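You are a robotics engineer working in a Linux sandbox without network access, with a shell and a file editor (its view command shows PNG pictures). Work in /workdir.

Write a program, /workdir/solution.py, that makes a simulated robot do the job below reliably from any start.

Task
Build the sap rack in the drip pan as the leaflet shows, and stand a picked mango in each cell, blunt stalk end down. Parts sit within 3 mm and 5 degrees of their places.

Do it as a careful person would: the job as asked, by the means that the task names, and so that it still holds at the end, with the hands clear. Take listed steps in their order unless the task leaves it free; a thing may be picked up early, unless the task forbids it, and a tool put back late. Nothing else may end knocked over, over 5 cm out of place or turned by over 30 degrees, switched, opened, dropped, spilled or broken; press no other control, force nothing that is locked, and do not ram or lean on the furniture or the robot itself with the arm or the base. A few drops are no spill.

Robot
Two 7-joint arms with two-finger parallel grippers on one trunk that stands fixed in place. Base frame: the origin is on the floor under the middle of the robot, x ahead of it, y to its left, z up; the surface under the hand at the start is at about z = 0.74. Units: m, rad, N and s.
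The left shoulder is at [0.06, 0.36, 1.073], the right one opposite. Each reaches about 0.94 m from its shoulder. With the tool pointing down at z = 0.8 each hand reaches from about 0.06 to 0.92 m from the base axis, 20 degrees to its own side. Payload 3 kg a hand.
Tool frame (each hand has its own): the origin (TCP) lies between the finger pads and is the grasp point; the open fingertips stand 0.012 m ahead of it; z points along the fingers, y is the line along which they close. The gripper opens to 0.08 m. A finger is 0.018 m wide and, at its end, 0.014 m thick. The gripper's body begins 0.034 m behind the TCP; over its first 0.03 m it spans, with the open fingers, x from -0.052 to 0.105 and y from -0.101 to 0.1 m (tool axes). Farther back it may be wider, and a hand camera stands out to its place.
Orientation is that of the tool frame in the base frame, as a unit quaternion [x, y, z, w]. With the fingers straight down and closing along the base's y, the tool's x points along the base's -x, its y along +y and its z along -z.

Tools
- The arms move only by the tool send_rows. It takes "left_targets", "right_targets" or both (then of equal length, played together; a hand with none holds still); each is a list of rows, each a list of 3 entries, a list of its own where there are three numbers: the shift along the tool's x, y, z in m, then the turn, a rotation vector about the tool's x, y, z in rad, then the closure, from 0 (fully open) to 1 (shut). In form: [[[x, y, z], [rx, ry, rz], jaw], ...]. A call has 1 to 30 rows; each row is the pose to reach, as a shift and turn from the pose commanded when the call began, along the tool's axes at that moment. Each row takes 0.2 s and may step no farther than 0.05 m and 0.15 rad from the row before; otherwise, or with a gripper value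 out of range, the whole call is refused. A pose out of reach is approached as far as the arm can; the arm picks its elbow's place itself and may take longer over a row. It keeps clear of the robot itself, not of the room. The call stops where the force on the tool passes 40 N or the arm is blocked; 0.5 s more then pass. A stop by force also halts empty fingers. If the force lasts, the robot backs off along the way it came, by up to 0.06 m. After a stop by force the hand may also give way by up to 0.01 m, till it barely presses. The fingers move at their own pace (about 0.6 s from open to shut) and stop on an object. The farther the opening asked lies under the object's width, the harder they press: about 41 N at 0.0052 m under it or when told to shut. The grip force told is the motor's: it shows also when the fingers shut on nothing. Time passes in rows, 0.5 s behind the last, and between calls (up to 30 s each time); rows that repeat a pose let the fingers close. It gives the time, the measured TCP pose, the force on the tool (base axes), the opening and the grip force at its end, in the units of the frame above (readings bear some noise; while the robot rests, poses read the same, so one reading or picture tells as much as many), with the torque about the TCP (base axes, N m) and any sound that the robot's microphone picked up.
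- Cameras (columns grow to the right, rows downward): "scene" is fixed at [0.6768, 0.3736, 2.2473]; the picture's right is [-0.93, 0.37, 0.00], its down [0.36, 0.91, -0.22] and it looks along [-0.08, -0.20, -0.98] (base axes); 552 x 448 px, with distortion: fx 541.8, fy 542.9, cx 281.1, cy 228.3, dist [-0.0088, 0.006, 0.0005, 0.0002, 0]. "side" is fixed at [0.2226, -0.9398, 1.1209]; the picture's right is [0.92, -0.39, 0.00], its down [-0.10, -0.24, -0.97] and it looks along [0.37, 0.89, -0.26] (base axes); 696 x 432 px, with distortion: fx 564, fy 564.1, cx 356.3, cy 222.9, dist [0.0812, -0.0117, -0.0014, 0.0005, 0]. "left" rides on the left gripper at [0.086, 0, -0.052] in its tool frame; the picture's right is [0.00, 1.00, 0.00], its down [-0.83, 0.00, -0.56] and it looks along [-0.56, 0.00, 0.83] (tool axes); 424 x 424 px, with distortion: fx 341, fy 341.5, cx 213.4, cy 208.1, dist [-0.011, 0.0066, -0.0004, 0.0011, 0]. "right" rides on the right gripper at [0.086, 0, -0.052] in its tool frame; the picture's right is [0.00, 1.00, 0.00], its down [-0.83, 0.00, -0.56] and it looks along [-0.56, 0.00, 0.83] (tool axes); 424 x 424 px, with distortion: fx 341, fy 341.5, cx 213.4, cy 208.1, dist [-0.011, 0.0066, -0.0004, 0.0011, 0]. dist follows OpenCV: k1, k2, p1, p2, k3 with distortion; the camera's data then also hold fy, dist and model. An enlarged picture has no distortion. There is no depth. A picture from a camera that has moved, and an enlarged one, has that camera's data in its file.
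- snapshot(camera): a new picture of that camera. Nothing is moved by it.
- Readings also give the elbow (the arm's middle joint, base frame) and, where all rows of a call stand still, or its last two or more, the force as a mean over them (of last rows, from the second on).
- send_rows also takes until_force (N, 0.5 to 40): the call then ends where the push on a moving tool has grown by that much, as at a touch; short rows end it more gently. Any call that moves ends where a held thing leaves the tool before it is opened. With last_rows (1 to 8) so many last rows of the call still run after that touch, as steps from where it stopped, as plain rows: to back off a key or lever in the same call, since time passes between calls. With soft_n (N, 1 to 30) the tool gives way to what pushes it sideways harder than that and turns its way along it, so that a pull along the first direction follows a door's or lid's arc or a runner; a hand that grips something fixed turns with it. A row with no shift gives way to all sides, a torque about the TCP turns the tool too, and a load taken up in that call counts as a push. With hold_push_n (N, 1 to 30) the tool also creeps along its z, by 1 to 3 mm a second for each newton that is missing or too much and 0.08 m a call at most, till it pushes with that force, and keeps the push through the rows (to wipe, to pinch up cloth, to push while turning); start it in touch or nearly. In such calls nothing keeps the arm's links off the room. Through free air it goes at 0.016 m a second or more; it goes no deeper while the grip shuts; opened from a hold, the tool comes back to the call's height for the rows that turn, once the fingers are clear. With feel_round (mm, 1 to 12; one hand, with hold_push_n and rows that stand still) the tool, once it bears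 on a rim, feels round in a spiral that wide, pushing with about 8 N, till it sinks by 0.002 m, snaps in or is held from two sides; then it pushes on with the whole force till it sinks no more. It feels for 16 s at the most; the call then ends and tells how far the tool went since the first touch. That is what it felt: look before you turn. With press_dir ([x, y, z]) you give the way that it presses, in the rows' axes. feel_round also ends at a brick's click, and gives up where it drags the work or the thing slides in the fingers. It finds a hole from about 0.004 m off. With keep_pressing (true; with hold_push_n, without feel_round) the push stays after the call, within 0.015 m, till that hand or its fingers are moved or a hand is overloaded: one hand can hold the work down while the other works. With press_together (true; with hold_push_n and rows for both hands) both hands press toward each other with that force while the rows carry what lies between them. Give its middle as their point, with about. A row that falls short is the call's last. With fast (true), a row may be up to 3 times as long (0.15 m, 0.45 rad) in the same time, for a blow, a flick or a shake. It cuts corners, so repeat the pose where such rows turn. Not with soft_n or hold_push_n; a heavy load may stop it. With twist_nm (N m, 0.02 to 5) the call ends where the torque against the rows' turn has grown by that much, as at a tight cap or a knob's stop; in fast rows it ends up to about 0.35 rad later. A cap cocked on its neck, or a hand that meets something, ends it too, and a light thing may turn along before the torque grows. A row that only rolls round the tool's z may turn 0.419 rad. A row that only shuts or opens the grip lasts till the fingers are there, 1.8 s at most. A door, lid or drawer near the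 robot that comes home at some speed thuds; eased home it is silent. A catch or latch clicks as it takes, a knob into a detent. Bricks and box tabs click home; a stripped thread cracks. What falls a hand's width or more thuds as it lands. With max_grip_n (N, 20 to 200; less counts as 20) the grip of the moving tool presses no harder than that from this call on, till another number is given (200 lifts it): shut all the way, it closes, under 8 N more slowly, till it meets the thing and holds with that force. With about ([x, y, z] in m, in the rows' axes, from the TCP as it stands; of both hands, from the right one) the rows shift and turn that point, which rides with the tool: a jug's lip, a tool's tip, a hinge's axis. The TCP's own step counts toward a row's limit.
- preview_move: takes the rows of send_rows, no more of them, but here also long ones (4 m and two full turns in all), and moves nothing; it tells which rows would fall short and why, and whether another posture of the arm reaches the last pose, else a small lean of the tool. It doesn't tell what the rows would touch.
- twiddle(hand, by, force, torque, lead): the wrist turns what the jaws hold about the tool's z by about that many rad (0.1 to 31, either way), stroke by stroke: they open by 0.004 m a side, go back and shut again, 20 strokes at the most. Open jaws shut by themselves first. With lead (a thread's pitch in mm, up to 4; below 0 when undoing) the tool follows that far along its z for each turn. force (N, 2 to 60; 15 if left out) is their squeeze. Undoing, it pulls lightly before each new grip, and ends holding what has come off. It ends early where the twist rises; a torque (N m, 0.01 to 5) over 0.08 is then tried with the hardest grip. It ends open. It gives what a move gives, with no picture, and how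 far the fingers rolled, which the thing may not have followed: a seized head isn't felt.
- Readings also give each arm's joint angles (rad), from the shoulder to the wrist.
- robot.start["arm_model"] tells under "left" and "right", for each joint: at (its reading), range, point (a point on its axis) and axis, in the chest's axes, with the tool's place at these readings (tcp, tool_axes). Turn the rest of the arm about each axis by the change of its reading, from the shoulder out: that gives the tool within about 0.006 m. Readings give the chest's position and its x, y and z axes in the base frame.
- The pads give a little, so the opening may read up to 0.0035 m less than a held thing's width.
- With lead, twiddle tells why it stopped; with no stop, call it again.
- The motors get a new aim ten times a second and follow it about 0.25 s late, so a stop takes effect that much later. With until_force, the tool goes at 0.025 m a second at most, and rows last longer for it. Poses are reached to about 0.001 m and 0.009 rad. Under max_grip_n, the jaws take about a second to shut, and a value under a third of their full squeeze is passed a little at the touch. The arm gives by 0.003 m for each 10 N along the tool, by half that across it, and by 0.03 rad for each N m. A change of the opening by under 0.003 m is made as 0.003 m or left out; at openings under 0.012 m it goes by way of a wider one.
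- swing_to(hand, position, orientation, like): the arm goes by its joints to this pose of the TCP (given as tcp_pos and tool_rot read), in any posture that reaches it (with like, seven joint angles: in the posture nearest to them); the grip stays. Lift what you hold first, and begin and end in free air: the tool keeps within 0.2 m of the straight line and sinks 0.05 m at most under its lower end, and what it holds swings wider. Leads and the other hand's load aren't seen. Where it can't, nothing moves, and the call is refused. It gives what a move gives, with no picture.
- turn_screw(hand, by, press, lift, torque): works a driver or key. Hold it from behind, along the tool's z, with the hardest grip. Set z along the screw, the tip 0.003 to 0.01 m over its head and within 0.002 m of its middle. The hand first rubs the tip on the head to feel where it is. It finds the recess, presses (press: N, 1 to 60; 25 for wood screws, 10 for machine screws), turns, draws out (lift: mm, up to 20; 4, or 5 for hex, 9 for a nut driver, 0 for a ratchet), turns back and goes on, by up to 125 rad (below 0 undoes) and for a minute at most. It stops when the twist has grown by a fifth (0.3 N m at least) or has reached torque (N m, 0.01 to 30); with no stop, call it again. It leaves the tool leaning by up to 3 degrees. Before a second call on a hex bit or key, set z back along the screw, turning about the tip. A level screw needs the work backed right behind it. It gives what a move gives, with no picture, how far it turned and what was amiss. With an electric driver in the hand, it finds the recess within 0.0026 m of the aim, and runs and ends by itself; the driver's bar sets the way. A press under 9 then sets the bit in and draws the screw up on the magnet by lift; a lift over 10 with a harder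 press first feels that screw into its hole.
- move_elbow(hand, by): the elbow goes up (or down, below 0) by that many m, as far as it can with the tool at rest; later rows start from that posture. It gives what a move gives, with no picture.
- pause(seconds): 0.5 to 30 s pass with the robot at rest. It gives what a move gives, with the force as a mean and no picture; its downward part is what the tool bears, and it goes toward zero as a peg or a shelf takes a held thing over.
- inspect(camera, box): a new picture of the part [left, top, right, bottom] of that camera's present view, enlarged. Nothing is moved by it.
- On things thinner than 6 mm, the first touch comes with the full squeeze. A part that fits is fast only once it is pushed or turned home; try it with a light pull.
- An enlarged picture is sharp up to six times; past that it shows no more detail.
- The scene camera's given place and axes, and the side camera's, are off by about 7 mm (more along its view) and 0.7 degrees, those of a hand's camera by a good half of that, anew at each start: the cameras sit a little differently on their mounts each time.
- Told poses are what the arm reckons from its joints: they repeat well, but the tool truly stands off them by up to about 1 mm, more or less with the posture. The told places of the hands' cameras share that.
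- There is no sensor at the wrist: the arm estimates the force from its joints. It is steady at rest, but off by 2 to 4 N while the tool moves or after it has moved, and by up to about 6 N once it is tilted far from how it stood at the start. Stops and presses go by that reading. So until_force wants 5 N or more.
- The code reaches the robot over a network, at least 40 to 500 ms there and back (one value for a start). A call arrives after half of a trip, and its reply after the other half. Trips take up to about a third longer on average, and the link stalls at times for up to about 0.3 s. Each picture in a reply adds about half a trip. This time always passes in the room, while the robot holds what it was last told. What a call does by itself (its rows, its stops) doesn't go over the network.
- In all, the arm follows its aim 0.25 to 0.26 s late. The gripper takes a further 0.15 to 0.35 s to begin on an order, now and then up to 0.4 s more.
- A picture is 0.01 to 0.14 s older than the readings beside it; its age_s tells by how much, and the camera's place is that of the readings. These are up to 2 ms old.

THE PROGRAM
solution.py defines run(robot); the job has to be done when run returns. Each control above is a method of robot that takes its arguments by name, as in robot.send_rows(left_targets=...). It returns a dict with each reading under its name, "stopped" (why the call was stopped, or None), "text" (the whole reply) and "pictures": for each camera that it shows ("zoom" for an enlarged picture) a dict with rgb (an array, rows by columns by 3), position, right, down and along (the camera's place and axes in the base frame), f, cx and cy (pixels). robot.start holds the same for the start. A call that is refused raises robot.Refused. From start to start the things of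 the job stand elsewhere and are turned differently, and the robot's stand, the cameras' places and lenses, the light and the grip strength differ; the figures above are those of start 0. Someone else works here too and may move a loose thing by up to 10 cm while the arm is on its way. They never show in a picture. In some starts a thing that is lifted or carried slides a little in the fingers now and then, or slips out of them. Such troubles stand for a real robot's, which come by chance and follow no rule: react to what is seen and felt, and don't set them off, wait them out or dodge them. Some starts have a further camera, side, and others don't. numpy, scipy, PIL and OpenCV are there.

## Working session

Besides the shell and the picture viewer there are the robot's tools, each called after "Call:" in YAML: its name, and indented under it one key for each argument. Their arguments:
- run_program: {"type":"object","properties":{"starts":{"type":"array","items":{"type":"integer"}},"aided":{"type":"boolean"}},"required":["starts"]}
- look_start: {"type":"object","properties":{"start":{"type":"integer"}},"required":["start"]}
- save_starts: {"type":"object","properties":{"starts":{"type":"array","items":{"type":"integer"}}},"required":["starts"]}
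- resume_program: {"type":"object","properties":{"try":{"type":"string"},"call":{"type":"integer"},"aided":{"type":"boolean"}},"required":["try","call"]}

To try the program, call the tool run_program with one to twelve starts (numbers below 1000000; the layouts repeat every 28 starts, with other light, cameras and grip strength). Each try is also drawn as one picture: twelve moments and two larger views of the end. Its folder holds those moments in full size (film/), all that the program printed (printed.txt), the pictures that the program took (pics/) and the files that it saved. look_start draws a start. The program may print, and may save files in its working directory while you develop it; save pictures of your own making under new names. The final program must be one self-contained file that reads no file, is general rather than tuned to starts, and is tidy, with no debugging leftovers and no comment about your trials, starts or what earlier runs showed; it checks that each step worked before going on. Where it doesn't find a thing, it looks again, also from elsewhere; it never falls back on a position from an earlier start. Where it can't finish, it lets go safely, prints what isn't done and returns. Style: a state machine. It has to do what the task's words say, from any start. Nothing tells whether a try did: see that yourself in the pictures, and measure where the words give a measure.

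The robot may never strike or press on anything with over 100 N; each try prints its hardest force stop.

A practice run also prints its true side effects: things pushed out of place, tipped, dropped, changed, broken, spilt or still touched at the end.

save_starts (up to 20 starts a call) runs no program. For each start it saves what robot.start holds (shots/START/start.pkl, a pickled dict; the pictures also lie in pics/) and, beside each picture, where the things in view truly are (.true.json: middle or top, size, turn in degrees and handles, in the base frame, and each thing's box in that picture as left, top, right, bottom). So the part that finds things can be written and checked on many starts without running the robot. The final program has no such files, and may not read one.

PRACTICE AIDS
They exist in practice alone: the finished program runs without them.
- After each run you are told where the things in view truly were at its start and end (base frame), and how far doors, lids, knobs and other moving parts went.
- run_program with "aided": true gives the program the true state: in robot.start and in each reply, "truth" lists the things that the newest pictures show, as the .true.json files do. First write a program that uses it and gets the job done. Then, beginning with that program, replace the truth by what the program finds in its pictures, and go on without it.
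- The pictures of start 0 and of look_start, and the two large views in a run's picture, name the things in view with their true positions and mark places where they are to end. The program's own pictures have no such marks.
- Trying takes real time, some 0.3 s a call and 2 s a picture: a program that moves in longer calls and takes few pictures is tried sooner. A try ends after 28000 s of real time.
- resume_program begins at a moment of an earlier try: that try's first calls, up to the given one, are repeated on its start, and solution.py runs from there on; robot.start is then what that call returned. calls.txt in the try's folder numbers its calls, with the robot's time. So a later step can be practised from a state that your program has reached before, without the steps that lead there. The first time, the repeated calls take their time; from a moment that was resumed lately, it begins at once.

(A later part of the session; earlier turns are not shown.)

```bash
cd /workdir; cat src/d_arm.py
```

```text
# ---------------------------------------------------------------- arms

class Chain:
    """An arm's kinematics, for many postures at once."""
    EASY = np.array([0, 0.2, 0, 2.0, 0, 0.9, -0.785])
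    STRAIN = np.array([0.3, 0.3, 1.0, 0.1, 0.3, 0.1, 0.05])
    SEEDS = np.array([[swivel, 0.3, 0, 2.0, wrist, 0.9, roll] for roll in (-2.9, -0.8, 1.3)
                      for swivel, wrist in ((0, 0), (0.6, -1.2), (0.6, 1.2))])

    def __init__(self, model, chest):
        self.home = np.array(model["at"])
        self.low, self.high = np.array(model["range"]).T
        self.axes, self.points = unit(np.array(model["axis"])), np.array(model["point"]) + chest
        self.tool = pose(Rotation.from_matrix(np.array(model["tool_axes"]).T).as_matrix(),
                         np.array(model["tcp"]) + chest)

    def forward(self, joints):
        """Tool poses, and the joints' axes and places."""
        frames = np.tile(np.eye(4), (len(joints), 1, 1))
        axes, points = [], []
        for axis, point, angle in zip(self.axes, self.points, (joints - self.home).T):
            axes.append(frames[:, :3, :3] @ axis)
            points.append(frames[:, :3, :3] @ point + frames[:, :3, 3])
            skew, angle = np.cross(np.eye(3), axis), angle[:, None, None]
            frames[:, :3, :3] @= np.eye(3) + np.sin(angle) * skew + (1 - np.cos(angle)) * (skew @ skew)
            frames[:, :3, 3] = points[-1] - frames[:, :3, :3] @ point
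        return frames @ self.tool, np.stack(axes, axis=1), np.stack(points, axis=1)

    def follow(self, targets, joints, steps=12, ease=0.0):
        """Postures that reach the targets from those given, and their costs (inf: out of reach)."""
        for step in range(steps + 1):
            tools, axes, points = self.forward(joints)
            twist = Rotation.from_matrix(targets[:, :3, :3] @ tools[:, :3, :3].transpose(0, 2, 1))
            error = np.c_[targets[:, :3, 3] - tools[:, :3, 3], 0.3 * twist.as_rotvec()]
            if step == steps:
                break
            slopes = np.concatenate([np.cross(axes, tools[:, None, :3, 3] - points), 0.3 * axes], axis=2)
            drift = self.STRAIN * (self.EASY - joints) + 3 * (
                np.maximum(self.low + 0.4 - joints, 0) - np.maximum(joints - self.high + 0.4, 0))
            drift *= ease * (step < steps - 6)
            rest = error - (drift[:, None] @ slopes)[:, 0]
            change = drift + (slopes @ np.linalg.solve(
                slopes.transpose(0, 2, 1) @ slopes + 3e-4 * np.eye(6), rest[..., None]))[..., 0]
            change /= np.maximum(1, abs(change).max(axis=1, keepdims=True) / 0.4)
            joints = np.clip(joints + change, self.low, self.high)
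        room = np.minimum(joints - self.low, self.high - joints).min(axis=1)
        wrung, stretched, wrist_straight = abs(joints[:, 0]) - 1.5, 0.9 - joints[:, 3], 0.25 - joints[:, 5]
        cost = ((self.STRAIN * (joints - self.EASY) ** 2).sum(axis=1)
                + (15, 4, 8, 4) @ np.maximum([0.35 - room, wrung, stretched, wrist_straight], 0))
        return joints, np.where((np.linalg.norm(error, axis=1) < MM) & (room > 0.08), cost, np.inf)

    def solve(self, targets):
        """The easiest posture for each target, and its cost."""
        count, rows = len(self.SEEDS), np.arange(len(targets))
        joints, cost = self.follow(np.repeat(targets, count, axis=0),
                                   np.tile(self.SEEDS, (len(targets), 1)), steps=30, ease=0.3)
        best = rows * count + cost.reshape(-1, count).argmin(axis=1)
        return joints[best], cost[best]


def hand_balls(opening, side):
    """Centres and radii of balls that fill the hand and the wrist, in the tool frame."""
    half = opening / MM / 2
    rows = [(0, y, z, 20.5) for y in np.linspace(-85, 85, 13) for z in (-53, -70, -88)]
    rows += [(x, y, -41, 7) for x in (-11, 11) for y in np.linspace(-91, 91, 15)]
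    rows += [(-44, y, z, 10) for y in (-9, 9) for z in (-52, -72)]
    rows += [(92, y, -63, 19.5) for y in (-3, 3)] + [(x, 0, 0.4 * x - 105, 7) for x in (35, 50, 65)]
    rows += [(0, 0, z, 46) for z in (-140, -175, -210, -245)]
    rows += [(-45, 45 * side, -130, 34), (-62, 62 * side, -125, 31),
             (0, -70 * side, -120, 18), (0, -95 * side, -105, 18)]
    for finger in (-1, 1):
        rows += [(x, finger * (half + 7.5), z, 7.5) for x in (-3.5, 3.5) for z in (4.5, -3)]
        rows += [(0, finger * (half + 14), -13, 9), (0, finger * (half + 18), -25, 9.5)]
    return np.array(rows) * MM


def distances(centres, radii, slabs, floor=TABLE):
    """For each set of balls, the least distance to the table and the slabs."""
    least = (centres[..., 2] - radii).min(axis=-1) - floor
    for frame, half, rounding in slabs:
        outside = abs(apply(inverse(frame), centres)) - half
        apart = np.linalg.norm(np.maximum(outside, 0), axis=-1) + np.minimum(outside.max(axis=-1), 0)
        least = np.minimum(least, (apart - radii).min(axis=-1) - rounding)
    return least


class Setback(Exception):
    """A step did not work out."""


class NoWay(Setback):
    """A move could not even begin."""


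class Arm:
    """One arm with its gripper and camera. `link` holds the robot and its latest readings."""
    MOUNT = shift(0.086, 0, -0.052) @ turn(y=-34.2 * DEG) @ turn(z=90 * DEG)
    WIDE = 0.08

    def __init__(self, link, name):
        self.link, self.name = link, name
        self.side = 1 if name == "left" else -1
        start = link.robot.start
        self.chain = Chain(start["arm_model"][name], np.array(start["chest position"]))
        self.shoulder = self.chain.points[1]
        self.lens = start["pictures"][name]
        self.mount, self.cast = self.MOUNT, np.zeros(2)
        self.closure = 0.0
        self.riders = []
        self.grudges = []
        self.rest = self.chain.solve((shift(0.3, self.side * 0.58, TABLE + 0.44) @ POINT_DOWN)[None])[0][0]
        self.parked = self.bulk(self.rest)

    @property
    def other(self):
        return next(arm for arm in self.link.arms if arm is not self)

    def read(self, key):
        return np.array(self.link.readings[f"{self.name}_{key}"])

    @property
    def pose(self):
        return pose(Rotation.from_quat(self.read("tool_rot")).as_matrix(), self.read("tcp_pos"))

    @property
    def joints(self):
        return self.read("joint angles")

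    @property
    def opening(self):
        return float(self.read("gripper_width"))

    @property
    def squeeze(self):
        return float(self.read("grip_force"))

    def links(self, joints):
        """Centres and radii of balls that fill the forearm, for each posture."""
        _, axes, points = self.chain.forward(joints)
        elbow, wrist, hinge = points[:, 3], points[:, 5], axes[:, 5]
        centres = [elbow + (wrist - elbow) * f for f in np.linspace(0, 0.8, 6)]
        centres += [wrist - self.side * hinge * across - (wrist - elbow) * back
                    for across, back in ((0, 0), (0.07, 0), (0.07, 0.2), (0.05, 0.4))]
        return np.stack(centres, axis=1), np.array([0.075] * 3 + [0.06] * 3 + [0.058] * 4)

    def balls(self, joints, opening, load=()):
        """The same for the forearm, the hand and its load."""
        tools, (links, radii) = self.chain.forward(joints)[0], self.links(joints)
        carried = np.concatenate([hand_balls(opening, self.side), np.reshape(load, (-1, 4))])
        centres = np.einsum("nij,kj->nki", tools[:, :3, :3], carried[:, :3]) + tools[:, None, :3, 3]
        return np.concatenate([centres, links], axis=1), np.r_[carried[:, 3], radii]

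    def bulk(self, joints):
        """Balls round the arm in a posture, wide enough for the robot to let the other arm near them."""
        (tool,), _, (points,) = self.chain.forward(joints[None])
        elbow, wrist = points[3], points[5]
        return [ball(*point / MM, radius) for point, radius in (
            (self.shoulder, 205), (self.shoulder - 0.2 * UP, 150), (elbow, 150), ((elbow + wrist) / 2, 130),
            (wrist, 130), (apply(tool, (0, 0, -0.06)), 130))]

    def reluctance(self, postures):
        """A cost for postures like those that have led to trouble."""
        return sum(cost * (abs(postures - joints).max(axis=1) < 0.3) for joints, cost in self.grudges)

    def load(self):
        return [(*apply(body.frame, row[:3]), row[3]) for body in self.riders for row in body.kind.balls]

    def send(self, steps, **options):
        """Send shifts and turns as rows. Gives why they were stopped, or None."""
        rows = [[list(map(float, step[:3])), list(map(float, step[3:])), self.closure] for step in steps]
        return self.link.call("send_rows", **{f"{self.name}_targets": rows}, **options)["stopped"]

    def line(self, target, step=0.025, **options):
        """Move the tool straight to the target. Gives why it was stopped, or None."""
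        while True:
            way = to_vector(inverse(self.pose) @ target)
            count = int(max(np.linalg.norm(way[:3]) / step, np.linalg.norm(way[3:]) / 0.1)) + 1
            stopped = self.send([way * i / count for i in range(1, min(count, 30) + 1)], **options)
            if stopped or count <= 30:
                return stopped

    def glide(self, target, step=0.025, **options):
        """Move straight through free air. A stop that leaves no force behind was noise in the reading."""
        force = self.read("force")
        for _ in range(3):
            stopped = self.line(target, step, **options)
            if gap(self.pose, target)[0] < 3 * MM:
                return
            if stopped and np.linalg.norm(self.read("force") - force) > 5:
                break
        raise Setback(f"the {self.name} hand did not get to its goal: {stopped or 'it fell short'}")

    def settle(self, target):
        """Take up what is left of the way to a near target."""
        for _ in range(3):
            distance, angle = gap(self.pose, target)
            if distance < 0.35 * MM and angle < 0.2 * DEG:
                break
            self.glide(target, 0.01)

    def swing(self, joints, halvings=2):
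        """Go to a posture by the joints; in shorter legs if the robot finds no way."""
        tool = self.chain.forward(joints[None])[0][0]
        try:
            reply = self.link.call("swing_to", hand=self.name, position=tool[:3, 3].tolist(),
                                   orientation=Rotation.from_matrix(tool[:3, :3]).as_quat().tolist(),
                                   like=joints.tolist())
        except NoWay:
            if not halvings or abs(joints - self.joints).max() < 0.2:
                raise
            self.swing((self.joints + joints) / 2, halvings - 1)
            self.swing(joints, halvings - 1)
            return
        if reply["stopped"]:
            raise Setback(f"the {self.name} arm was stopped: {reply['stopped']}")

    def set_opening(self, width, **options):
        self.closure = float(np.clip(1 - width / self.WIDE, 0, 1))
        self.send(np.zeros((2, 6)), **options)

    def close_gently(self, width):
        """Take a soft thing with about 10 N. The fingers close in one go: a bare touch can make them snatch."""
        self.set_opening(width - 6.1 * MM, max_grip_n=20)
        self.tighten()

    def tighten(self):
        """Make a gentle grip that is too loose a little firmer, by the least steps that the gripper makes."""
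        for _ in range(3):
            if self.squeeze < 6.5:
                self.set_opening(self.WIDE * (1 - self.closure) - (3.1 + (self.squeeze < 1.5)) * MM)

    def holds(self, kind):
        """Whether the fingers press on a thing as thick as this."""
        return self.squeeze > 1.5 and abs(self.opening - kind.thickness) < 0.2 * kind.thickness + 1.5 * MM

    def aim(self, rotation, point, distance):
        """The tool pose with this orientation whose camera sees the point clear of the fingers."""
        seen_at = apply(self.mount, unit(np.array([0, -0.1, 1])) * distance)
        return pose(rotation[:3, :3], point - rotation[:3, :3] @ seen_at)

    def look(self, points=None, margin=0.012):
        """A picture of the whole view, or enlarged on the points."""
        size = np.array(self.lens["rgb"].shape[1::-1])
        low, high = np.zeros(2), size
        if points is not None:
            local = apply(inverse(self.pose @ self.mount), points)
            depth = np.maximum(local[:, 2:], 0.03)
            pixels = local[:, :2] / depth * self.lens["f"] + (self.lens["cx"], self.lens["cy"])
            border = margin * self.lens["f"] / depth
            low, high = np.clip((pixels - border).min(0), 0, size), np.clip((pixels + border).max(0), 0, size)
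        half = max((high - low).max(), size.max() / 5) / 2
        middle = np.clip((low + high) / 2, half, size - half)
        box = [int(round(v)) for v in (*(middle - half), *(middle + half))]
        reply = self.link.call("inspect", camera=self.name, box=box)
        return View(next(iter(reply["pictures"].values())), self)


class Link:
    """The robot and its latest readings."""

    def __init__(self, robot):
        self.robot, self.readings = robot, robot.start
        self.arms = [Arm(self, "right"), Arm(self, "left")]

    def call(self, control, **arguments):
        try:
            reply = getattr(self.robot, control)(**arguments)
        except self.robot.Refused as refusal:
            raise NoWay(f"{control} was refused: {refusal}") from refusal
        if "left_tcp_pos" in reply:
            self.readings = reply
        if "left the tool" in (reply.get("stopped") or ""):
            raise Setback("a thing has slipped out of the fingers")
        return reply
```

```bash
cd /workdir; cat src/e_room.py
```

```text
# ---------------------------------------------------------------- planning

HOVER = 0.13
AWKWARD = 7.0       # costs of plans
NO_WAY = 50.0


@dataclass
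class Grip:
    """The tool's pose in a thing's frame, how wide the thing is there, and the fingers' play round it."""
    frame: np.ndarray
    width: float
    play: float
    cost: float = 0.0


@dataclass
class Goal:
    """Where a thing is to go: a pose on a base (None: the table), and which seat of the rack that is."""
    base: Body
    frame: np.ndarray
    seat: int = None
    cost: float = 0.0

    @property
    def pose(self):
        return self.frame if self.base is None else self.base.pose @ self.frame


@dataclass
class Plan:
    """An arm takes a thing by a grip and brings it to a goal."""
    arm: Arm
    body: Body
    grip: Grip
    goal: Goal
    over_thing: np.ndarray      # the postures above the two ends
    over_goal: np.ndarray
    cost: float


def mango_grip(x, lean, flip, under, yaw=0, roll=0):
    frame = (shift(x * MM) @ turn(z=5 * DEG) @ turn(x=under) @ turn(z=yaw * DEG) @ turn(x=roll * DEG)
             @ shift(z=0.3 * abs(roll) * MM) @ turn(y=-lean * DEG) @ POINT_DOWN @ turn(z=flip))
    skin = apply(inverse(frame), MANGO.pieces[0][0].points)
    between = skin[(abs(skin[:, ::2] - (0, MM)) < (9 * MM, 8 * MM)).all(axis=1), 1]
    return Grip(frame @ shift(y=(between.min() + between.max()) / 2), np.ptp(between), 12 * MM,
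                abs(yaw) / 8 + abs(roll) / 6)


@cache
def grips(kind, slanted=False):
    """The ways to hold a sort of thing. Slanted grips only serve to move it aside."""
    halves = (0, np.pi)
    if kind is ROD:     # the higher grips are for one that lies on the table
        return [Grip(turn(y=lean * DEG) @ shift(z=height) @ POINT_DOWN @ turn(z=flip), kind.thickness, 10 * MM,
                     abs(lean) / 8 + (height - kind.grip_height) / MM)
                for lean, height, flip in product(span(24, 12), (kind.grip_height, 6.6 * MM), halves)]
    if kind is not MANGO:
        stances = [(0, 0), (0, 12), (0, 24)]
        if slanted:
            stances += [(x, lean) for x in (20, 44) for lean in (12, 24, 36, 48, 60)]
        return [Grip(shift(side * x * MM, 0, kind.grip_height) @ turn(y=side * lean * DEG) @ POINT_DOWN
                     @ turn(z=flip), kind.thickness, 10 * MM, min(lean / 8, 2 + lean / 24))
                for (x, lean), side, flip in product(stances, (-1, 1), halves) if lean or side > 0]
    if slanted:
        return [mango_grip(*way) for way in product(
            (0, -16), (-20, 0, 20, 38), halves, halves, (0, -12, 12, -24, 24), (0, -10, 10, -18, 18))]
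    stances = ((48, np.pi), (38, np.pi), (26, np.pi), (10, np.pi), (20, 0), (5, 0))
    return [replace(mango_grip(x, lean, flip, under), cost=cost)
            for (x, cost), (lean, flip), under in product(((-15, 0), (-19, 1.5)), stances, halves)]


class Room:
    """The things on the table, and the ways of the arms among them."""

    def __init__(self, arms, bodies=()):
        self.arms, self.bodies = arms, list(bodies)

    def all(self, kind):
        return [body for body in self.bodies if body.kind is kind]

    @property
    def pan(self):
        return self.all(PAN)[0]

    def add(self, body):
        self.bodies.append(body)
        if body.base:
            body.base.riders.append(body)

    def forget(self, body):
        body.rebase(None)
        self.bodies.remove(body)

    def missing(self, kind):
        return len(self.all(kind)) < len(kind.seats)

    def loose(self, kind):
        return [body for body in self.all(kind) if body.seat is None]

    def free_seats(self, kind):
        taken = [body.seat for body in self.all(kind)]
        return [seat for seat in range(len(kind.seats)) if seat not in taken]

    def steps_left(self):
        return [kind for kind in LEAFLET_ORDER if self.free_seats(kind)]

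    def locked(self, kind):
        """Whether parts of a later step are in, so that those of this kind can no longer be moved."""
        return any(body.seat is not None for later in LEAFLET_ORDER[LEAFLET_ORDER.index(kind) + 1:-1]
                   for body in self.all(later))

    def seat_goals(self, kind, seats):
        """The ways round that a thing can sit. A mango set across the one diagonal of its cell slumps."""
        return [Goal(self.pan, spun(kind.seats[seat], angle * DEG), seat, 2 * ramp(abs(angle % 180 - 45), 35, 10))
                for seat in seats for angle in range(0, 360, 15 if kind is MANGO else 180)]

    def empty_slots(self, kind):
        """The stores and the frames in them that could take a part of this kind."""
        return [(store, frame) for store in self.bodies if kind in dict(STORES.get(store.kind, ()))
                for meant, frame in STORES[store.kind] if (meant is ROD) == (kind is ROD)
                and all(abs(frame[1, 3] - other.frame[1, 3]) > PITCH / 2 for other in store.riders)]

    def slabs(self, without=None, on=None):
        """The bulk of what is on the table, or of an arm's load."""
        bodies = on.riders if on else [body for body in self.bodies if body.base not in self.arms]
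        return [(body.pose @ frame, half, rounding) for body in bodies if body is not without
                for frame, half, rounding in body.kind.slabs]

    def rate(self, arm, tools, openings, slabs):
        """The cost of coming straight down to each tool pose (inf: no way), and the posture above it."""
        tools, shut = np.array(tools), hand_balls(0, arm.side)
        balls = shut + np.multiply.outer(openings, hand_balls(1, arm.side) - shut)
        centres = np.einsum("nij,nkj->nki", tools[:, :3, :3], balls[..., :3]) + tools[:, None, :3, 3]
        wrists = tools[:, :3, 3] - 0.21 * tools[:, :3, 2]
        usable = np.linalg.norm(wrists - arm.shoulder, axis=1) < 0.83
        room = np.full(len(tools), 0.02)
        for rise in (0, 0.012, 0.025, 0.04, 0.06):
            room[usable] = np.minimum(room[usable], distances(centres[usable] + rise * UP, shut[:, 3], slabs))
            usable &= room > 0.5 * MM
        costs, postures = np.full(len(tools), np.inf), np.zeros((len(tools), 7))
        if usable.any():
            low, low_cost = arm.chain.solve(tools[usable])
            high, high_cost = arm.chain.follow(shift(z=HOVER) @ tools[usable], low)
            apart = np.min([distances(*arm.links(low), slabs),
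                            distances(*arm.balls(low, arm.WIDE), arm.other.parked, floor=0),
                            distances(*arm.balls(high, arm.WIDE), arm.other.parked)], axis=0)
            costs[usable] = (np.maximum(low_cost, high_cost) + arm.reluctance(high)
                             + 6 * ramp(room[usable], 6 * MM, 0) ** 2
                             + np.where(apart > 0.01, 4 * ramp(apart, 0.05, 0.01), np.inf))
            postures[usable] = high
        return costs, postures

    def plan(self, body, goals):
        """The easiest way to bring the thing to one of the goals, or None."""
        if not goals:
            return None
        slabs, best = self.slabs(without=body), None
        held = isinstance(body.base, Arm)
        if held:
            ways = [Grip(inverse(body.frame), body.base.opening, 10 * MM)]
        else:
            ways = grips(body.kind, slanted=goals[0].seat is None)
        for arm in [body.base] if held else self.arms:
            costs, over_thing = np.zeros(1), [None]
            if not held:
                costs, over_thing = self.rate(arm, [body.pose @ way.frame for way in ways],
                                              [way.width + way.play for way in ways], slabs)
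            costs += [way.cost for way in ways]
            pairs = [(i, goal) for i in np.argsort(costs)[:16] if np.isfinite(costs[i]) for goal in goals]
            if not pairs:
                continue
            totals, over_goal = self.rate(arm, [goal.pose @ ways[i].frame for i, goal in pairs],
                                          [ways[i].width + 7 * MM for i, _ in pairs], slabs)
            totals += [costs[i] + goal.cost for i, goal in pairs]
            k = totals.argmin()
            if totals[k] < (best.cost if best else np.inf):
                i, goal = pairs[k]
                best = Plan(arm, body, ways[i], goal, over_thing[i], over_goal[k], totals[k])
        return best

    def foreseen(self, kind, filled=()):
        """The room once the steps before this kind's are done and these of its seats are filled."""
        later = Room(self.arms, [b for b in self.bodies if b.kind not in LEAFLET_ORDER or b.seat is not None])
        for earlier in LEAFLET_ORDER[:LEAFLET_ORDER.index(kind)]:
            later.bodies += [Body(earlier, earlier.seats[seat], self.pan) for seat in self.free_seats(earlier)]
        later.bodies += [Body(kind, kind.seats[seat], self.pan) for seat in filled]
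        return later

    def cost_to_seat(self, body, seats, filled=()):
        plan = self.foreseen(body.kind, filled).plan(body, self.seat_goals(body.kind, seats))
        return plan.cost if plan else NO_WAY

    def next_move(self, kind):
        """Plan to fill the next seat from one end of the rack, with a thing that the later seats can spare."""
        loose, free = self.loose(kind), self.free_seats(kind)
        first = ([body for body in loose if body.base in self.arms]
                 or [body for body in loose if body.base is self.pan] or loose)
        options = []
        for seats in [free, free[::-1]][:len(free)]:
            plans = [self.plan(body, self.seat_goals(kind, seats[:1])) if body in first else None for body in loose]
            costs = [[plan.cost if plan else NO_WAY * (1 if body in first else 10)
                      for body, plan in zip(loose, plans)]]
            costs += [[min(self.cost_to_seat(body, [seats[i]], seats[:i]), 2 * AWKWARD) for body in loose]
                      for i in range(1, len(loose))]
            rows, columns = linear_sum_assignment(costs)
            options.append((np.array(costs)[rows, columns].sum(), loose[columns[0]], plans[columns[0]], seats[:1]))
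        _, body, plan, seats = min(options, key=lambda option: option[0])
        if plan is None:
            return next(filter(None, (self.detour(other, seats) for other in [body] + first)), None)
        return plan.cost > AWKWARD and self.detour(body, seats, plan.cost) or plan

    def spare_places(self, body):
        """The empty slots of its store or, for a mango, free spots on the table; the best come first."""
        if body.kind is not MANGO:
            return [Goal(store, spun(frame, angle)) for store, frame in self.empty_slots(body.kind)
                    for angle in (0, np.pi)]
        back = self.all(LEAFLET)[0].pose[0, 3]
        spots = grid(back - np.arange(0.16, 0.5, 0.08), self.pan.pose[1, 3] + span(0.48, 0.08), [TABLE + 0.05])
        room = distances(spots[:, None], 0, self.slabs(without=body), floor=0)
        merit = np.minimum(room, 0.14) - 0.1 * np.linalg.norm(spots - body.pose[:3, 3], axis=1)
        return [Goal(None, lying_mango(x, y, np.arctan2(y - arm.shoulder[1], x), self.side_down(body)))
                for x, y, _ in spots[[i for i in np.argsort(-merit) if room[i] > 0.09][:15]] for arm in self.arms]

    @staticmethod
    def side_down(mango):
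        """Whether the mango lies, or lay, on its other side."""
        return (mango.frame[2, 2] > 0) if isinstance(mango.base, Arm) else (mango.pose[2, 2] < 0)

    def detour(self, body, seats, least=NO_WAY):
        """Plan to put a thing down at a place from where it gets to one of the seats at less than this cost."""
        best = None
        for goal in self.spare_places(body):
            plan = self.plan(body, [goal])
            onward = plan and self.cost_to_seat(Body(body.kind, goal.pose), seats)
            if plan and plan.cost + onward < least:
                best, least = plan, plan.cost + onward
                if onward < AWKWARD / 2:
                    break
        return best

    def route(self, arm, posture):
        """The postures by which the arm gets to this one, over whatever stands in the way."""
        slabs, load, chain = self.slabs() + self.slabs(on=arm.other), arm.load(), arm.chain

        def room(start, end):
            return distances(*arm.balls(np.linspace(start, end, 40), arm.opening, load), slabs).min()

        ends = np.array([arm.joints, posture])
        least = min(0.034, *(room(end, end) for end in ends)) - 4 * MM
        for wanted, (rise, back) in product((0.06, least) if load else (least,),
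                                            ((0, 0), (0.06, 0), (0.12, 0.04), (0.2, 0.1), (0.3, 0.2))):
            up, over = ends if not rise else np.clip(
                chain.follow(shift(-back, 0, rise) @ chain.forward(ends)[0], ends)[0],
                chain.low + 0.15, chain.high - 0.15)
            legs = [(a, b, needed) for a, b, needed in ((ends[0], up, least), (up, over, wanted), (over, posture, least))
                    if abs(b - a).max() > 0.02]
            if all(room(a, b) > needed for a, b, needed in legs):
                return [stop for a, b, _ in legs for stop in np.linspace(a, b, int(abs(b - a).max() / 1.5) + 2)[1:]]
        raise NoWay(f"the {arm.name} arm has no clear way")

    def travel(self, arm, posture):
        try:
            for stop in self.route(arm, posture):
                arm.swing(stop)
        except Setback:
            arm.grudges.append((posture, 2 * AWKWARD))
            raise

    def visit(self, arm, tools, costs=0.0, obstacles=()):
        """Take the arm to the easiest of the tool poses. Gives whether any could be reached."""
        postures, strain = arm.chain.solve(np.array(tools))
        balls = arm.balls(postures, arm.opening, arm.load())
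        room = np.minimum(distances(*balls, self.slabs() + self.slabs(on=arm.other)),
                          distances(*balls, arm.other.bulk(arm.other.joints) + list(obstacles)))
        costs = (costs + strain + 0.2 * abs(postures - arm.joints).max(axis=1)
                 + np.where(room > 0.03, 2 * ramp(room, 0.08, 0.03), np.inf))
        for _ in range(3):
            best = (costs + arm.reluctance(postures)).argmin()
            if not np.isfinite(costs[best]):
                break
            try:
                self.travel(arm, postures[best])
                return True
            except NoWay:
                costs[best] = np.inf
        return False

    def watch(self, holder, point):
        """Bring the other camera to where it sees the holder's load from the side, down to this point."""
        arm, tools, costs = holder.other, [], []
        lowered = holder.chain.follow((shift(z=-HOVER) @ holder.pose)[None], holder.joints[None])[0][0]
        centres, radii = holder.links(np.array([holder.joints, lowered]))
        for bearing, dip, roll in product(range(0, 360, 15), (15, 30, 45), range(0, 360, 90)):
            camera = turn(z=bearing * DEG) @ turn(x=-(90 + dip) * DEG) @ turn(z=roll * DEG)
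            squareness = abs(camera[:3, 2] @ holder.pose[:3, 1])
            tool = arm.aim(camera @ inverse(arm.mount), point + HOVER / 3 * UP, 0.38)
            sight = np.linspace(point + HOVER / 2 * UP, (tool @ arm.mount)[:3, 3], 8)
            if squareness > 0.45 and (np.linalg.norm(sight[:, None, None] - centres, axis=-1) > radii + 0.04).all():
                tools.append(tool)
                costs.append(8 * (1 - squareness))
        arm.set_opening(arm.WIDE)
        return bool(tools) and self.visit(arm, tools, np.array(costs), holder.bulk(lowered))

    def overlook(self, arm, body, side=0):
        """Bring the camera over a long thing, or to one side of it, so that it lies across the picture."""
        tools, costs = [], []
        for roll, lean in product((-120, -90, -60, 60, 90, 120), (30, 20, 10) if side else (0,)):
            sway = -side * lean * DEG - np.sign(roll) * 28 * DEG * abs(side)
            rotation = turn(z=heading(body.pose)) @ turn(x=sway) @ turn(z=roll * DEG) @ POINT_DOWN
            tools.append(arm.aim(rotation, body.pose[:3, 3] + 0.06 * UP, 0.34 if side else 0.3))
            costs.append(-lean / 10)
        return self.visit(arm, tools, np.array(costs))

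    def park(self, arm):
        if gap(arm.pose, arm.chain.forward(arm.rest[None])[0][0])[0] > 0.01:
            self.travel(arm, arm.rest)
```

```bash
cd /workdir; head -c 29000 src/f_job.py
```

```text
# ---------------------------------------------------------------- the job

SURE, UNSURE, FAINT = 0.45, 0.3, 0.15       # shares of a thing's outline that a fit has confirmed
TOUCH = 8                                   # N
IN_STORE = leeway(2, 0.5, 0.3, 1.5, 0.3, 0.5)
IN_RACK = leeway(2, 2, 3, 2, 2, 2)
LYING = leeway(10, 10, 0.5, 0.2, 0.5, 8)
ANYHOW = leeway(5, 5, 5, 10, 10, 10)
UNMOVED = leeway(1.5, 1.5, 0.4, 0.1, 0.1, 0.4)
IN_HAND = {MANGO: leeway(3, 1, 3, 3, 5, 3), ROD: leeway(2, 0.15, 1, 0.01, 2, 0.2)}
FLAT_IN_HAND = leeway(2, 0.15, 2, 0.3, 2, 0.2)


def seat_of(body):
    """The number of the seat that a thing in the pan's frame sits well in, or None."""
    for seat, frame in enumerate(body.kind.seats):
        middle = body.kind.corners.mean(axis=0)
        off = apply(body.frame, middle) - apply(frame, middle)
        along, across = (body.frame[:3, :2] * frame[:3, :2]).sum(axis=0)
        if body.kind is MANGO:
            sits = abs(off[:2]).max() < 18 * MM and abs(off[2]) < 12 * MM and along > np.cos(28 * DEG)
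        else:
            axes = [along] if body.kind is ROD else [along, across]
            sits = np.linalg.norm(off) < 2.8 * MM and np.abs(axes).min() > np.cos(4 * DEG)
        if sits:
            return seat
    return None


class State(Enum):
    SURVEY = auto()
    CALIBRATE = auto()
    TAKE_STOCK = auto()
    CHOOSE = auto()
    APPROACH = auto()
    GRASP = auto()
    CARRY = auto()
    INSERT = auto()
    RELEASE = auto()
    CHECK = auto()
    INSPECT = auto()
    RECOVER = auto()
    FINISH = auto()
    DONE = auto()


class Job:
    """The state machine. Each state is the method of its name and gives the next state."""
    MOST_SETBACKS, MOST_PLANS = 12, 50

    def __init__(self, robot):
        self.arms = Link(robot).arms
        self.room = Room(self.arms)
        self.plan = None
        self.views = []
        self.doubtful = []      # loose things that the rack may wall in
        self.amiss = []         # parts that sit badly under others
        self.calibrated = self.watching = False
        self.setbacks = self.plans = self.failed_inserts = 0

    def run(self):
        state = State.SURVEY
        while state is not State.DONE:
            try:
                state = getattr(self, state.name.lower())()
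            except Setback as setback:
                print(f"{state.name.lower()}: {setback}")
                self.setbacks += 1
                state = State.RECOVER if self.setbacks <= self.MOST_SETBACKS else State.FINISH

    @property
    def pan(self):
        return self.room.pan

    @property
    def free_arms(self):
        return [arm for arm in self.arms if not arm.riders]

    def take_turn(self, arm):
        """Get the other arm out of this one's way."""
        self.room.park(arm.other)

    # ------------------------------------------------------------ finding things

    def survey(self):
        """Look the table over from above, from other places after each setback, and find what stands on it."""
        self.views = []
        wander = 0.04 * np.sin(self.setbacks * np.array([2.0, 1.3, 0]))
        spots = [(0.45, 0.36), (0.72, 0.36), (0.72, 0.1), (0.45, 0.1)]
        if len(self.free_arms) == 1:
            spots += [(0.45, -0.16), (0.72, -0.16)]
        for arm in self.free_arms[::-1]:
            self.take_turn(arm)
            arm.set_opening(arm.WIDE)
            tools = [arm.aim(turn(y=12 * DEG) @ POINT_DOWN, wander + (x, arm.side * y, TABLE), 0.56) for x, y in spots]
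            views = [arm.look() for tool in tools if self.room.visit(arm, [tool])]
            if not views:
                raise Setback(f"the {arm.name} camera can't be brought over the table")
            if not self.calibrated:
                arm.cast = colour_cast([view.picture for view in views])
                for view in views:
                    view.classify()
                fit({}, views, [], ROUGH, calibrate=True)
            self.views += views
        if self.calibrated:
            return State.TAKE_STOCK
        self.room.bodies, table = [], TableMap(self.views)
        for kind in FIXTURES:
            self.find_fixture(kind, table)
        return State.CALIBRATE

    def best_views(self, body):
        def off_centre(view):
            return np.linalg.norm(view.project(body.corners)[0] - view.centre + (0, 40), axis=1).max()

        return sorted(self.views, key=off_centre)[:2]

    def lock_on(self, body, views):
        """Fit a thing that is roughly placed on the table. Its parallel edges can be mistaken for each other."""
        search(body, nearby(body, 15 * MM, 6 * DEG, 3 * MM), views, self.room.bodies)
        starts = [body.frame @ shift(x * MM) for x in ((0, -6, 6) if body.kind is PAN else (0,))]
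        return best_fit(body, ON_TABLE, starts, views, self.room.bodies)

    def find_fixture(self, kind, table):
        body = Body(kind, np.eye(4))
        body.riders = [Body(part, frame, body) for part, frame in STORES.get(kind, ())]
        yaws = np.arange(*{PAN: (0, 180), LEAFLET: (-120, -60)}.get(kind, (0, 360)), 3) * DEG
        results = []
        for x, y, yaw in table.find(*FOOTPRINTS[kind], 3, yaws, apart=0.02):
            body.frame = level(x, y, TABLE, yaw)
            results.append((self.lock_on(body, self.best_views(body)), body.frame))
        share, body.frame = max(results, key=lambda result: result[0], default=(0, body.frame))
        if share < UNSURE:
            raise Setback(f"the {kind.name} was not found")
        self.room.bodies += [body] + body.riders

    def calibrate(self):
        """Find how each camera sits on its hand, from all round the parts that wait near it."""
        stores = self.room.all(STAND) + self.room.all(REST)
        for arm in self.arms:
            self.take_turn(arm)
            store = max(stores, key=lambda body: arm.side * body.pose[1, 3])
            views = []
            for roll in (-70, 0, 70):
                tools = [arm.aim(turn(z=(roll + extra) * DEG) @ turn(y=12 * DEG) @ POINT_DOWN,
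                                 store.pose[:3, 3] + 0.04 * UP, 0.3) for extra in (0, -0.4 * roll)]
                if any(self.room.visit(arm, [tool]) for tool in tools):
                    views.append(arm.look())
            if not views:
                raise Setback(f"the {arm.name} camera can't be brought over the {store.kind.name}")
            search(store, nearby(store, 8 * MM, 2 * DEG, 2 * MM), views, self.room.bodies)
            fit({store: ON_TABLE}, views, self.room.bodies, calibrate=True)
            views += [view for view in self.views if view.arm is arm]
            shares = fit({store: ON_TABLE, self.pan: ON_TABLE}, views, self.room.bodies, calibrate=True)
            if shares[store] < SURE:
                raise Setback(f"the {arm.name} camera could not be calibrated")
        self.calibrated = True
        return State.TAKE_STOCK

    def take_stock(self):
        """Find everything in the survey's views: where it was before or, failing that, where it can have got to."""
        room, table = self.room, TableMap(self.views)
        for kind in FIXTURES:
            self.follow_fixture(*room.all(kind))
        self.examine_rack(self.rack_views())
        for body in [body for kind in LEAFLET_ORDER for body in room.loose(kind)]:
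            if body.base is None or body.base not in self.arms + [self.pan] and not self.shows_in_slot(body):
                room.forget(body)
        for kind in LEAFLET_ORDER[:-1]:
            for store, frame in room.empty_slots(kind):
                body = Body(kind, frame, store)
                if room.missing(kind) and self.shows_in_slot(body):
                    room.add(body)
        self.find_rods(table)
        self.find_mangoes(table)
        self.doubtful = [body for kind in LEAFLET_ORDER for body in room.loose(kind)]
        return State.CHOOSE

    def follow_fixture(self, body):
        """Find a thing again that may have been pushed aside. An empty store can't be told from the table."""
        if not body.pieces():
            return
        before = body.frame
        results = [(self.lock_on(body, self.best_views(body)), body.frame)]
        if results[0][0] < SURE:
            body.frame = before
            search(body, nearby(body, 0.13, 45 * DEG, 8 * MM), self.best_views(body), self.room.bodies)
            results.append((self.lock_on(body, self.best_views(body)), body.frame))
        share, body.frame = max(results, key=lambda result: result[0])
        if share < UNSURE:
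            body.frame = before
            if body.kind not in STORES:
                raise Setback(f"the {body.kind.name} was not found")

    def shows_in_slot(self, body):
        """Whether the part is seen in its slot of a store, where it may have slid along."""
        views = self.best_views(body)
        return trace(body, IN_STORE, slid(body, body.pose, 45 * MM, 0, 0), views, self.room.bodies) > UNSURE

    def unclaimed(self, places, height):
        """Those places on the table's map that no known thing takes up."""
        return ((x, y, yaw) for x, y, yaw in places
                if distances(np.array([[x, y, TABLE + height]]), 0, self.room.slabs(), floor=0) > 0.01)

    def find_rods(self, table):
        """Find rods that have rolled off onto the table."""
        places = table.find(*FOOTPRINTS[ROD], 8, np.arange(0, 180, 2) * DEG) if self.room.missing(ROD) else []
        for x, y, yaw in self.unclaimed(places, 7 * MM):
            body = Body(ROD, level(x, y, TABLE + 7 * MM, yaw))
            if self.room.missing(ROD) and self.lock_on(body, self.best_views(body)) > SURE:
                self.room.add(body)

    def find_mangoes(self, table):
        """Find the mangoes that lie on the table; then, if need be, those that have fallen on something."""
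        footprint, height = FOOTPRINTS[MANGO]
        for rise in (0, 0.09, 0.06, 0.03):
            for x, y, yaw in self.unclaimed(table.find(footprint, height + rise, 12, np.arange(0, 180, 10) * DEG),
                                            height + rise):
                if not self.room.missing(MANGO):
                    return
                body = Body(MANGO, shift(z=rise) @ lying_mango(x, y, yaw, False))
                if self.identify(body, self.best_views(body), tilted=rise > 0) > SURE:
                    self.room.add(body)

    def identify(self, mango, views, tilted=False):
        """Find which way round a mango lies, near where it is thought to be. Gives the share."""
        scene, start, starts = self.room.bodies, mango.frame, []
        for end, flipped in product((0, np.pi), (False, True)):
            mango.frame = lying_mango(*start[:2, 3], heading(start) + end, flipped)
            frames, shifts, blur = nearby(mango, 24 * MM, 20 * DEG, 4 * MM)
            if tilted:
                frames = [pose(frame[:3, :3], start[:3, 3]) @ turn(y=pitch)
                          for frame in frames[::2] for pitch in span(75 * DEG, 15 * DEG)]
                shifts = grid(*[span(18 * MM, 6 * MM)] * 3)
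            search(mango, (frames, shifts, blur), views, scene)
            starts.append(mango.frame)
        return best_fit(mango, ANYHOW if tilted else LYING, starts, views, scene)

    def rack_views(self):
        """Close views of the pan, by the hand that is free and nearest, from over each of its long sides."""
        arm = max(self.free_arms, key=lambda arm: arm.side * self.pan.pose[1, 3])
        self.take_turn(arm)
        arm.set_opening(arm.WIDE)
        views = [arm.look() for side in (-1, 1) if self.room.overlook(arm, self.pan, side)]
        if not views:
            raise Setback("no camera can be brought over the rack")
        return views

    def examine_rack(self, views):
        """Measure the pan and all that is in it; also what may have fallen into a seat of the step at hand."""
        room, self.amiss = self.room, []
        if self.lock_on(self.pan, views) < SURE:
            raise Setback("the drip pan is not where it was")
        for body in list(self.pan.riders):
            seat, frame = body.seat, body.frame
            gone = self.review(body, views) < FAINT
            if seat is not None and room.locked(body.kind):
                self.amiss += [body] * (gone or body.seat is None)
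                body.seat, body.frame = seat, frame
            elif gone:
                room.forget(body)
        for kind in room.steps_left()[:1]:
            for seat in room.free_seats(kind):
                body = Body(kind, kind.seats[seat], self.pan)
                if room.missing(kind) and self.review(body, views) > SURE:
                    room.add(body)

    def review(self, body, views):
        """Measure a thing in the rack, and give the share. Only a clear sight changes what is thought of it."""
        before = body.frame
        if body.kind is MANGO:
            share = trace(body, ANYHOW, leaning(body), views, self.room.bodies)
        else:
            share = trace(body, IN_RACK, slid(body, body.pose, 15 * MM, 20 * MM, 9 * DEG), views, self.room.bodies)
        if share > SURE:
            body.seat = seat_of(body)
        else:
            body.frame = before
        if body.seat is not None and body.kind is not MANGO:
            body.frame = body.kind.seats[body.seat]
        return share

    def confirm(self, body, freedom, views):
        """Fit a thing to new pictures; it has to be about where it was thought to be."""
        before = body.frame
        if fit({body: freedom}, views, self.room.bodies)[body] < (UNSURE + SURE) / 2:
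            body.frame = before
            raise Setback(f"the {body.kind.name} is not where it was")

    # ------------------------------------------------------------ planning

    def choose(self):
        """Plan the next step of the leaflet; but first move aside what the rack would wall in."""
        room, self.plan = self.room, None
        self.plans += 1
        kinds = room.steps_left()
        if not kinds:
            return State.INSPECT
        if self.plans > self.MOST_PLANS:
            return State.FINISH
        for body in [body for arm in self.arms for body in arm.riders]:
            if body.kind is kinds[0] and self.failed_inserts < 2:
                self.plan = room.next_move(body.kind)
            self.plan = (self.plan or room.detour(body, room.free_seats(body.kind))
                         or room.plan(body, room.spare_places(body)))
            if not self.plan:
                raise Setback(f"there is no way to put the {body.kind.name} down")
            return State.CARRY
        if not room.loose(kinds[0]):
            raise Setback(f"one {kinds[0].name} is missing")
        self.doubtful = [body for body in self.doubtful if body.kind in kinds[1:]
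                         and room.cost_to_seat(body, room.free_seats(body.kind)) > 2 * AWKWARD]
        detours = (room.detour(body, room.free_seats(body.kind)) for body in self.doubtful)
        self.plan = next(filter(None, detours), None) or room.next_move(kinds[0])
        if not self.plan:
            raise Setback(f"there is no way to bring the next {kinds[0].name} to the rack")
        self.doubtful = [body for body in self.doubtful if body is not self.plan.body]
        return State.APPROACH

    # ------------------------------------------------------------ taking a thing

    def approach(self):
        """Come down over the thing, measuring it on the way. If it lies otherwise than planned, plan anew."""
        arm, body, grip = self.plan.arm, self.plan.body, self.plan.grip
        planned = body.pose
        self.take_turn(arm)
        arm.set_opening(grip.width + grip.play)
        self.room.travel(arm, self.plan.over_thing)
        for height in (HOVER, 0.05):
            arm.glide(shift(z=height) @ body.pose @ grip.frame)
            self.measure_target(body, [arm.look((body.base or body).corners)])
            distance, angle = gap(planned, body.pose)
            if distance > 10 * MM or angle > 10 * DEG:
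                arm.glide(shift(z=HOVER - height) @ arm.pose)
                return State.CHOOSE
        return State.GRASP

    def measure_target(self, body, views):
        scene = self.room.bodies
        if body.base:
            self.confirm(body.base, ON_TABLE, views)
        if body.base and body.base is not self.pan:
            fit({body: IN_STORE}, views, scene, FINE)
        elif body.base or body.pose[2, 3] > TABLE + 0.03:
            self.confirm(body, ANYHOW if body.kind is MANGO else IN_RACK, views)
        else:
            if body.kind is MANGO and fit({body: LYING}, views, scene)[body] < 0.7:
                self.identify(body, views)
            self.confirm(body, LYING, views)

    def grasp(self):
        """Close the fingers on the thing and lift it straight out."""
        arm, body, grip = self.plan.arm, self.plan.body, self.plan.grip
        tool = body.pose @ grip.frame
        arm.settle(shift(z=0.04) @ tool)
        arm.glide(tool, 5 * MM, until_force=TOUCH)
        arm.settle(tool)
        if body.kind is MANGO:
            arm.close_gently(grip.width)
        else:
            arm.set_opening(0, max_grip_n=45)
        if not arm.holds(body.kind):
            raise Setback(f"the fingers missed the {body.kind.name}")
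        body.rebase(arm)
        body.frame, self.failed_inserts = inverse(grip.frame), 0
        arm.glide(shift(z=0.025) @ tool, 5 * MM, until_force=2 * TOUCH)
        arm.glide(shift(z=HOVER) @ tool)
        return State.CARRY

    # ------------------------------------------------------------ placing it

    def tool_at_goal(self, height=0.0):
        return shift(z=height) @ self.plan.goal.pose @ inverse(self.plan.body.frame)

    def look_at_load(self):
        """Pictures of the thing in the hand and of its goal, from that hand and from the watching one."""
        arm, body, goal = self.plan.arm, self.plan.body, self.plan.goal
        views = [arm.look()]
        if self.watching:
            views.append(arm.other.look(np.r_[body.corners, apply(goal.pose, body.kind.corners)], 0.04))
        return views

    def keep_hold(self):
        arm, body = self.plan.arm, self.plan.body
        if not arm.holds(body.kind):
            raise Setback(f"the {body.kind.name} has slipped out of the fingers")
        if body.kind is MANGO:
            arm.tighten()

    def measure_load(self):
        """Find how the thing lies in the fingers, and where its goal is."""
        arm, body, goal = self.plan.arm, self.plan.body, self.plan.goal
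        self.keep_hold()
        views = self.look_at_load()
        if goal.base and goal.base.pieces() and (self.watching or body.kind is not MANGO):
            self.confirm(goal.base, UNMOVED, views)
        for view in views:
            view.told = view.tool
        if body.kind is ROD:        # its own hand's camera sees neither of its ends
            views = views[1:]
        load = Body(GRIPPED_MANGO if body.kind is MANGO else body.kind, body.frame, arm)
        scene = [other for other in self.room.bodies if other is not body]
        if views and trace(load, IN_HAND.get(body.kind, FLAT_IN_HAND),
                           slid(load, arm.pose, 15 * MM, 15 * MM, 45 * DEG), views, scene) > UNSURE:
            body.frame = load.frame

    def carry(self):
        """Bring the thing over its goal. If it has shifted in the fingers, plan anew."""
        arm, body, goal = self.plan.arm, self.plan.body, self.plan.goal
        self.keep_hold()
        self.take_turn(arm)
        self.room.travel(arm, self.plan.over_goal)
        arm.glide(self.tool_at_goal(HOVER))
        self.watching = self.room.watch(arm, apply(goal.pose, body.kind.corners).mean(axis=0))
        self.measure_load()
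        distance, angle = gap(inverse(body.frame), self.plan.grip.frame)
        return State.CHOOSE if distance > 5 * MM or angle > 5 * DEG else State.INSERT

    def insert(self):
        """Lower the thing into its place; where it lands on an edge, try again a little aside."""
        arm, body, goal = self.plan.arm, self.plan.body, self.plan.goal
        entry = body.kind.entry if goal.base else 20 * MM
        near_enough = 15 if goal.base is None else 6 if body.kind is MANGO else 2
        self.failed_inserts += 1
        for aside in (0, 1, -1, 2, -2):
            arm.glide(self.tool_at_goal(entry + 8 * MM))
            self.measure_load()
            step = shift(*goal.pose[:3, 0] * aside * MM * (body.kind is not MANGO))
            arm.settle(step @ self.tool_at_goal(entry + 4 * MM))
            arm.line(step @ self.tool_at_goal(-0.7 * MM), 2.5 * MM, until_force=TOUCH)
            if body.pose[2, 3] - goal.pose[2, 3] < near_enough * MM:
                return State.RELEASE
            arm.glide(shift(z=0.01) @ arm.pose, 5 * MM)
        raise Setback(f"the {body.kind.name} does not go into its place")

    def release(self):
        """Open the fingers and draw them straight up."""
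        arm, body, goal = self.plan.arm, self.plan.body, self.plan.goal
        body.rebase(goal.base)
        body.seat = goal.seat
        if goal.base is None:
            body.frame = laid_down(body.frame)
        arm.set_opening(arm.opening + 0.01)
        arm.glide(shift(z=0.04) @ arm.pose, 5 * MM, until_force=TOUCH)
        arm.glide(shift(z=HOVER - 0.04) @ arm.pose)
        return State.CHECK if goal.base is self.pan else State.CHOOSE

    def check(self):
        """See that the thing sits in its seat. If it sits badly, it counts as loose and is taken again."""
        arm, body = self.plan.arm, self.plan.body
        views = self.look_at_load()
        self.take_turn(arm)
        if self.room.overlook(arm, self.pan):
            views.insert(0, arm.look())
        self.confirm(self.pan, UNMOVED, views)
        if self.review(body, views) < FAINT:
            raise Setback(f"the {body.kind.name} is not seen in its place")
        return State.CHOOSE

    # ------------------------------------------------------------ trouble and the end

    def inspect(self):
        """See that all still sits as it should."""
        self.examine_rack(self.rack_views())
        if any(self.room.missing(kind) for kind in LEAFLET_ORDER):
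            raise Setback("something has left the rack")
        return State.CHOOSE if self.room.steps_left() else State.FINISH

    def recover(self):
        """Back away from the trouble, so as to look at everything anew."""
        if self.plan:
            self.plan.arm.grudges += [(posture, 2) for posture in (self.plan.over_thing, self.plan.over_goal)
                                      if posture is not None]
            self.plan = None
        for arm in self.arms:
            self.withdraw(arm)
        return State.SURVEY

    def withdraw(self, arm):
        """Forget a load that is gone, let go of anything else, and rise clear of the things."""
        for body in list(arm.riders):
            if not arm.holds(body.kind):
                self.room.forget(body)
        if not arm.riders and arm.squeeze > 1.5:
            arm.set_opening(arm.opening + 0.01)
        rise = TABLE + 0.24 - arm.pose[2, 3]
        if rise > 0.01:
            arm.line(shift(z=min(rise, HOVER)) @ arm.pose, 0.01, until_force=2 * TOUCH)

    def set_down(self, arm, body):
        """Let go of a load once it rests on something: at a spare place, if the arm can get to one."""
        plan = self.room.plan(body, self.room.spare_places(body))
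        if plan:
            with suppress(NoWay):
                self.take_turn(arm)
                self.room.travel(arm, plan.over_goal)
        arm.line(shift(z=TABLE - body.corners[:, 2].min()) @ arm.pose, 5 * MM, until_force=TOUCH)
        body.rebase(None)
        self.withdraw(arm)

    def finish(self):
        """Leave the hands empty and clear, and tell what is not done."""
        for arm in self.arms:
            with suppress(Setback):
                self.withdraw(arm)
                for body in list(arm.riders):
                    self.set_down(arm, body)
        for arm in self.arms:
            with suppress(Setback):
                self.room.park(arm)
        undone = [kind.name for kind in LEAFLET_ORDER for _ in self.room.free_seats(kind)]
        undone += [body.kind.name for body in self.amiss]
        print(f"Not seen in place: {', '.join(undone)}." if undone else "The rack is built and the mangoes stand in it.")
        return State.DONE


def run(robot):
    Job(robot).run()
```

```bash
cd /workdir; tail -c +29001 src/f_job.py
```

```text
(no output)
```

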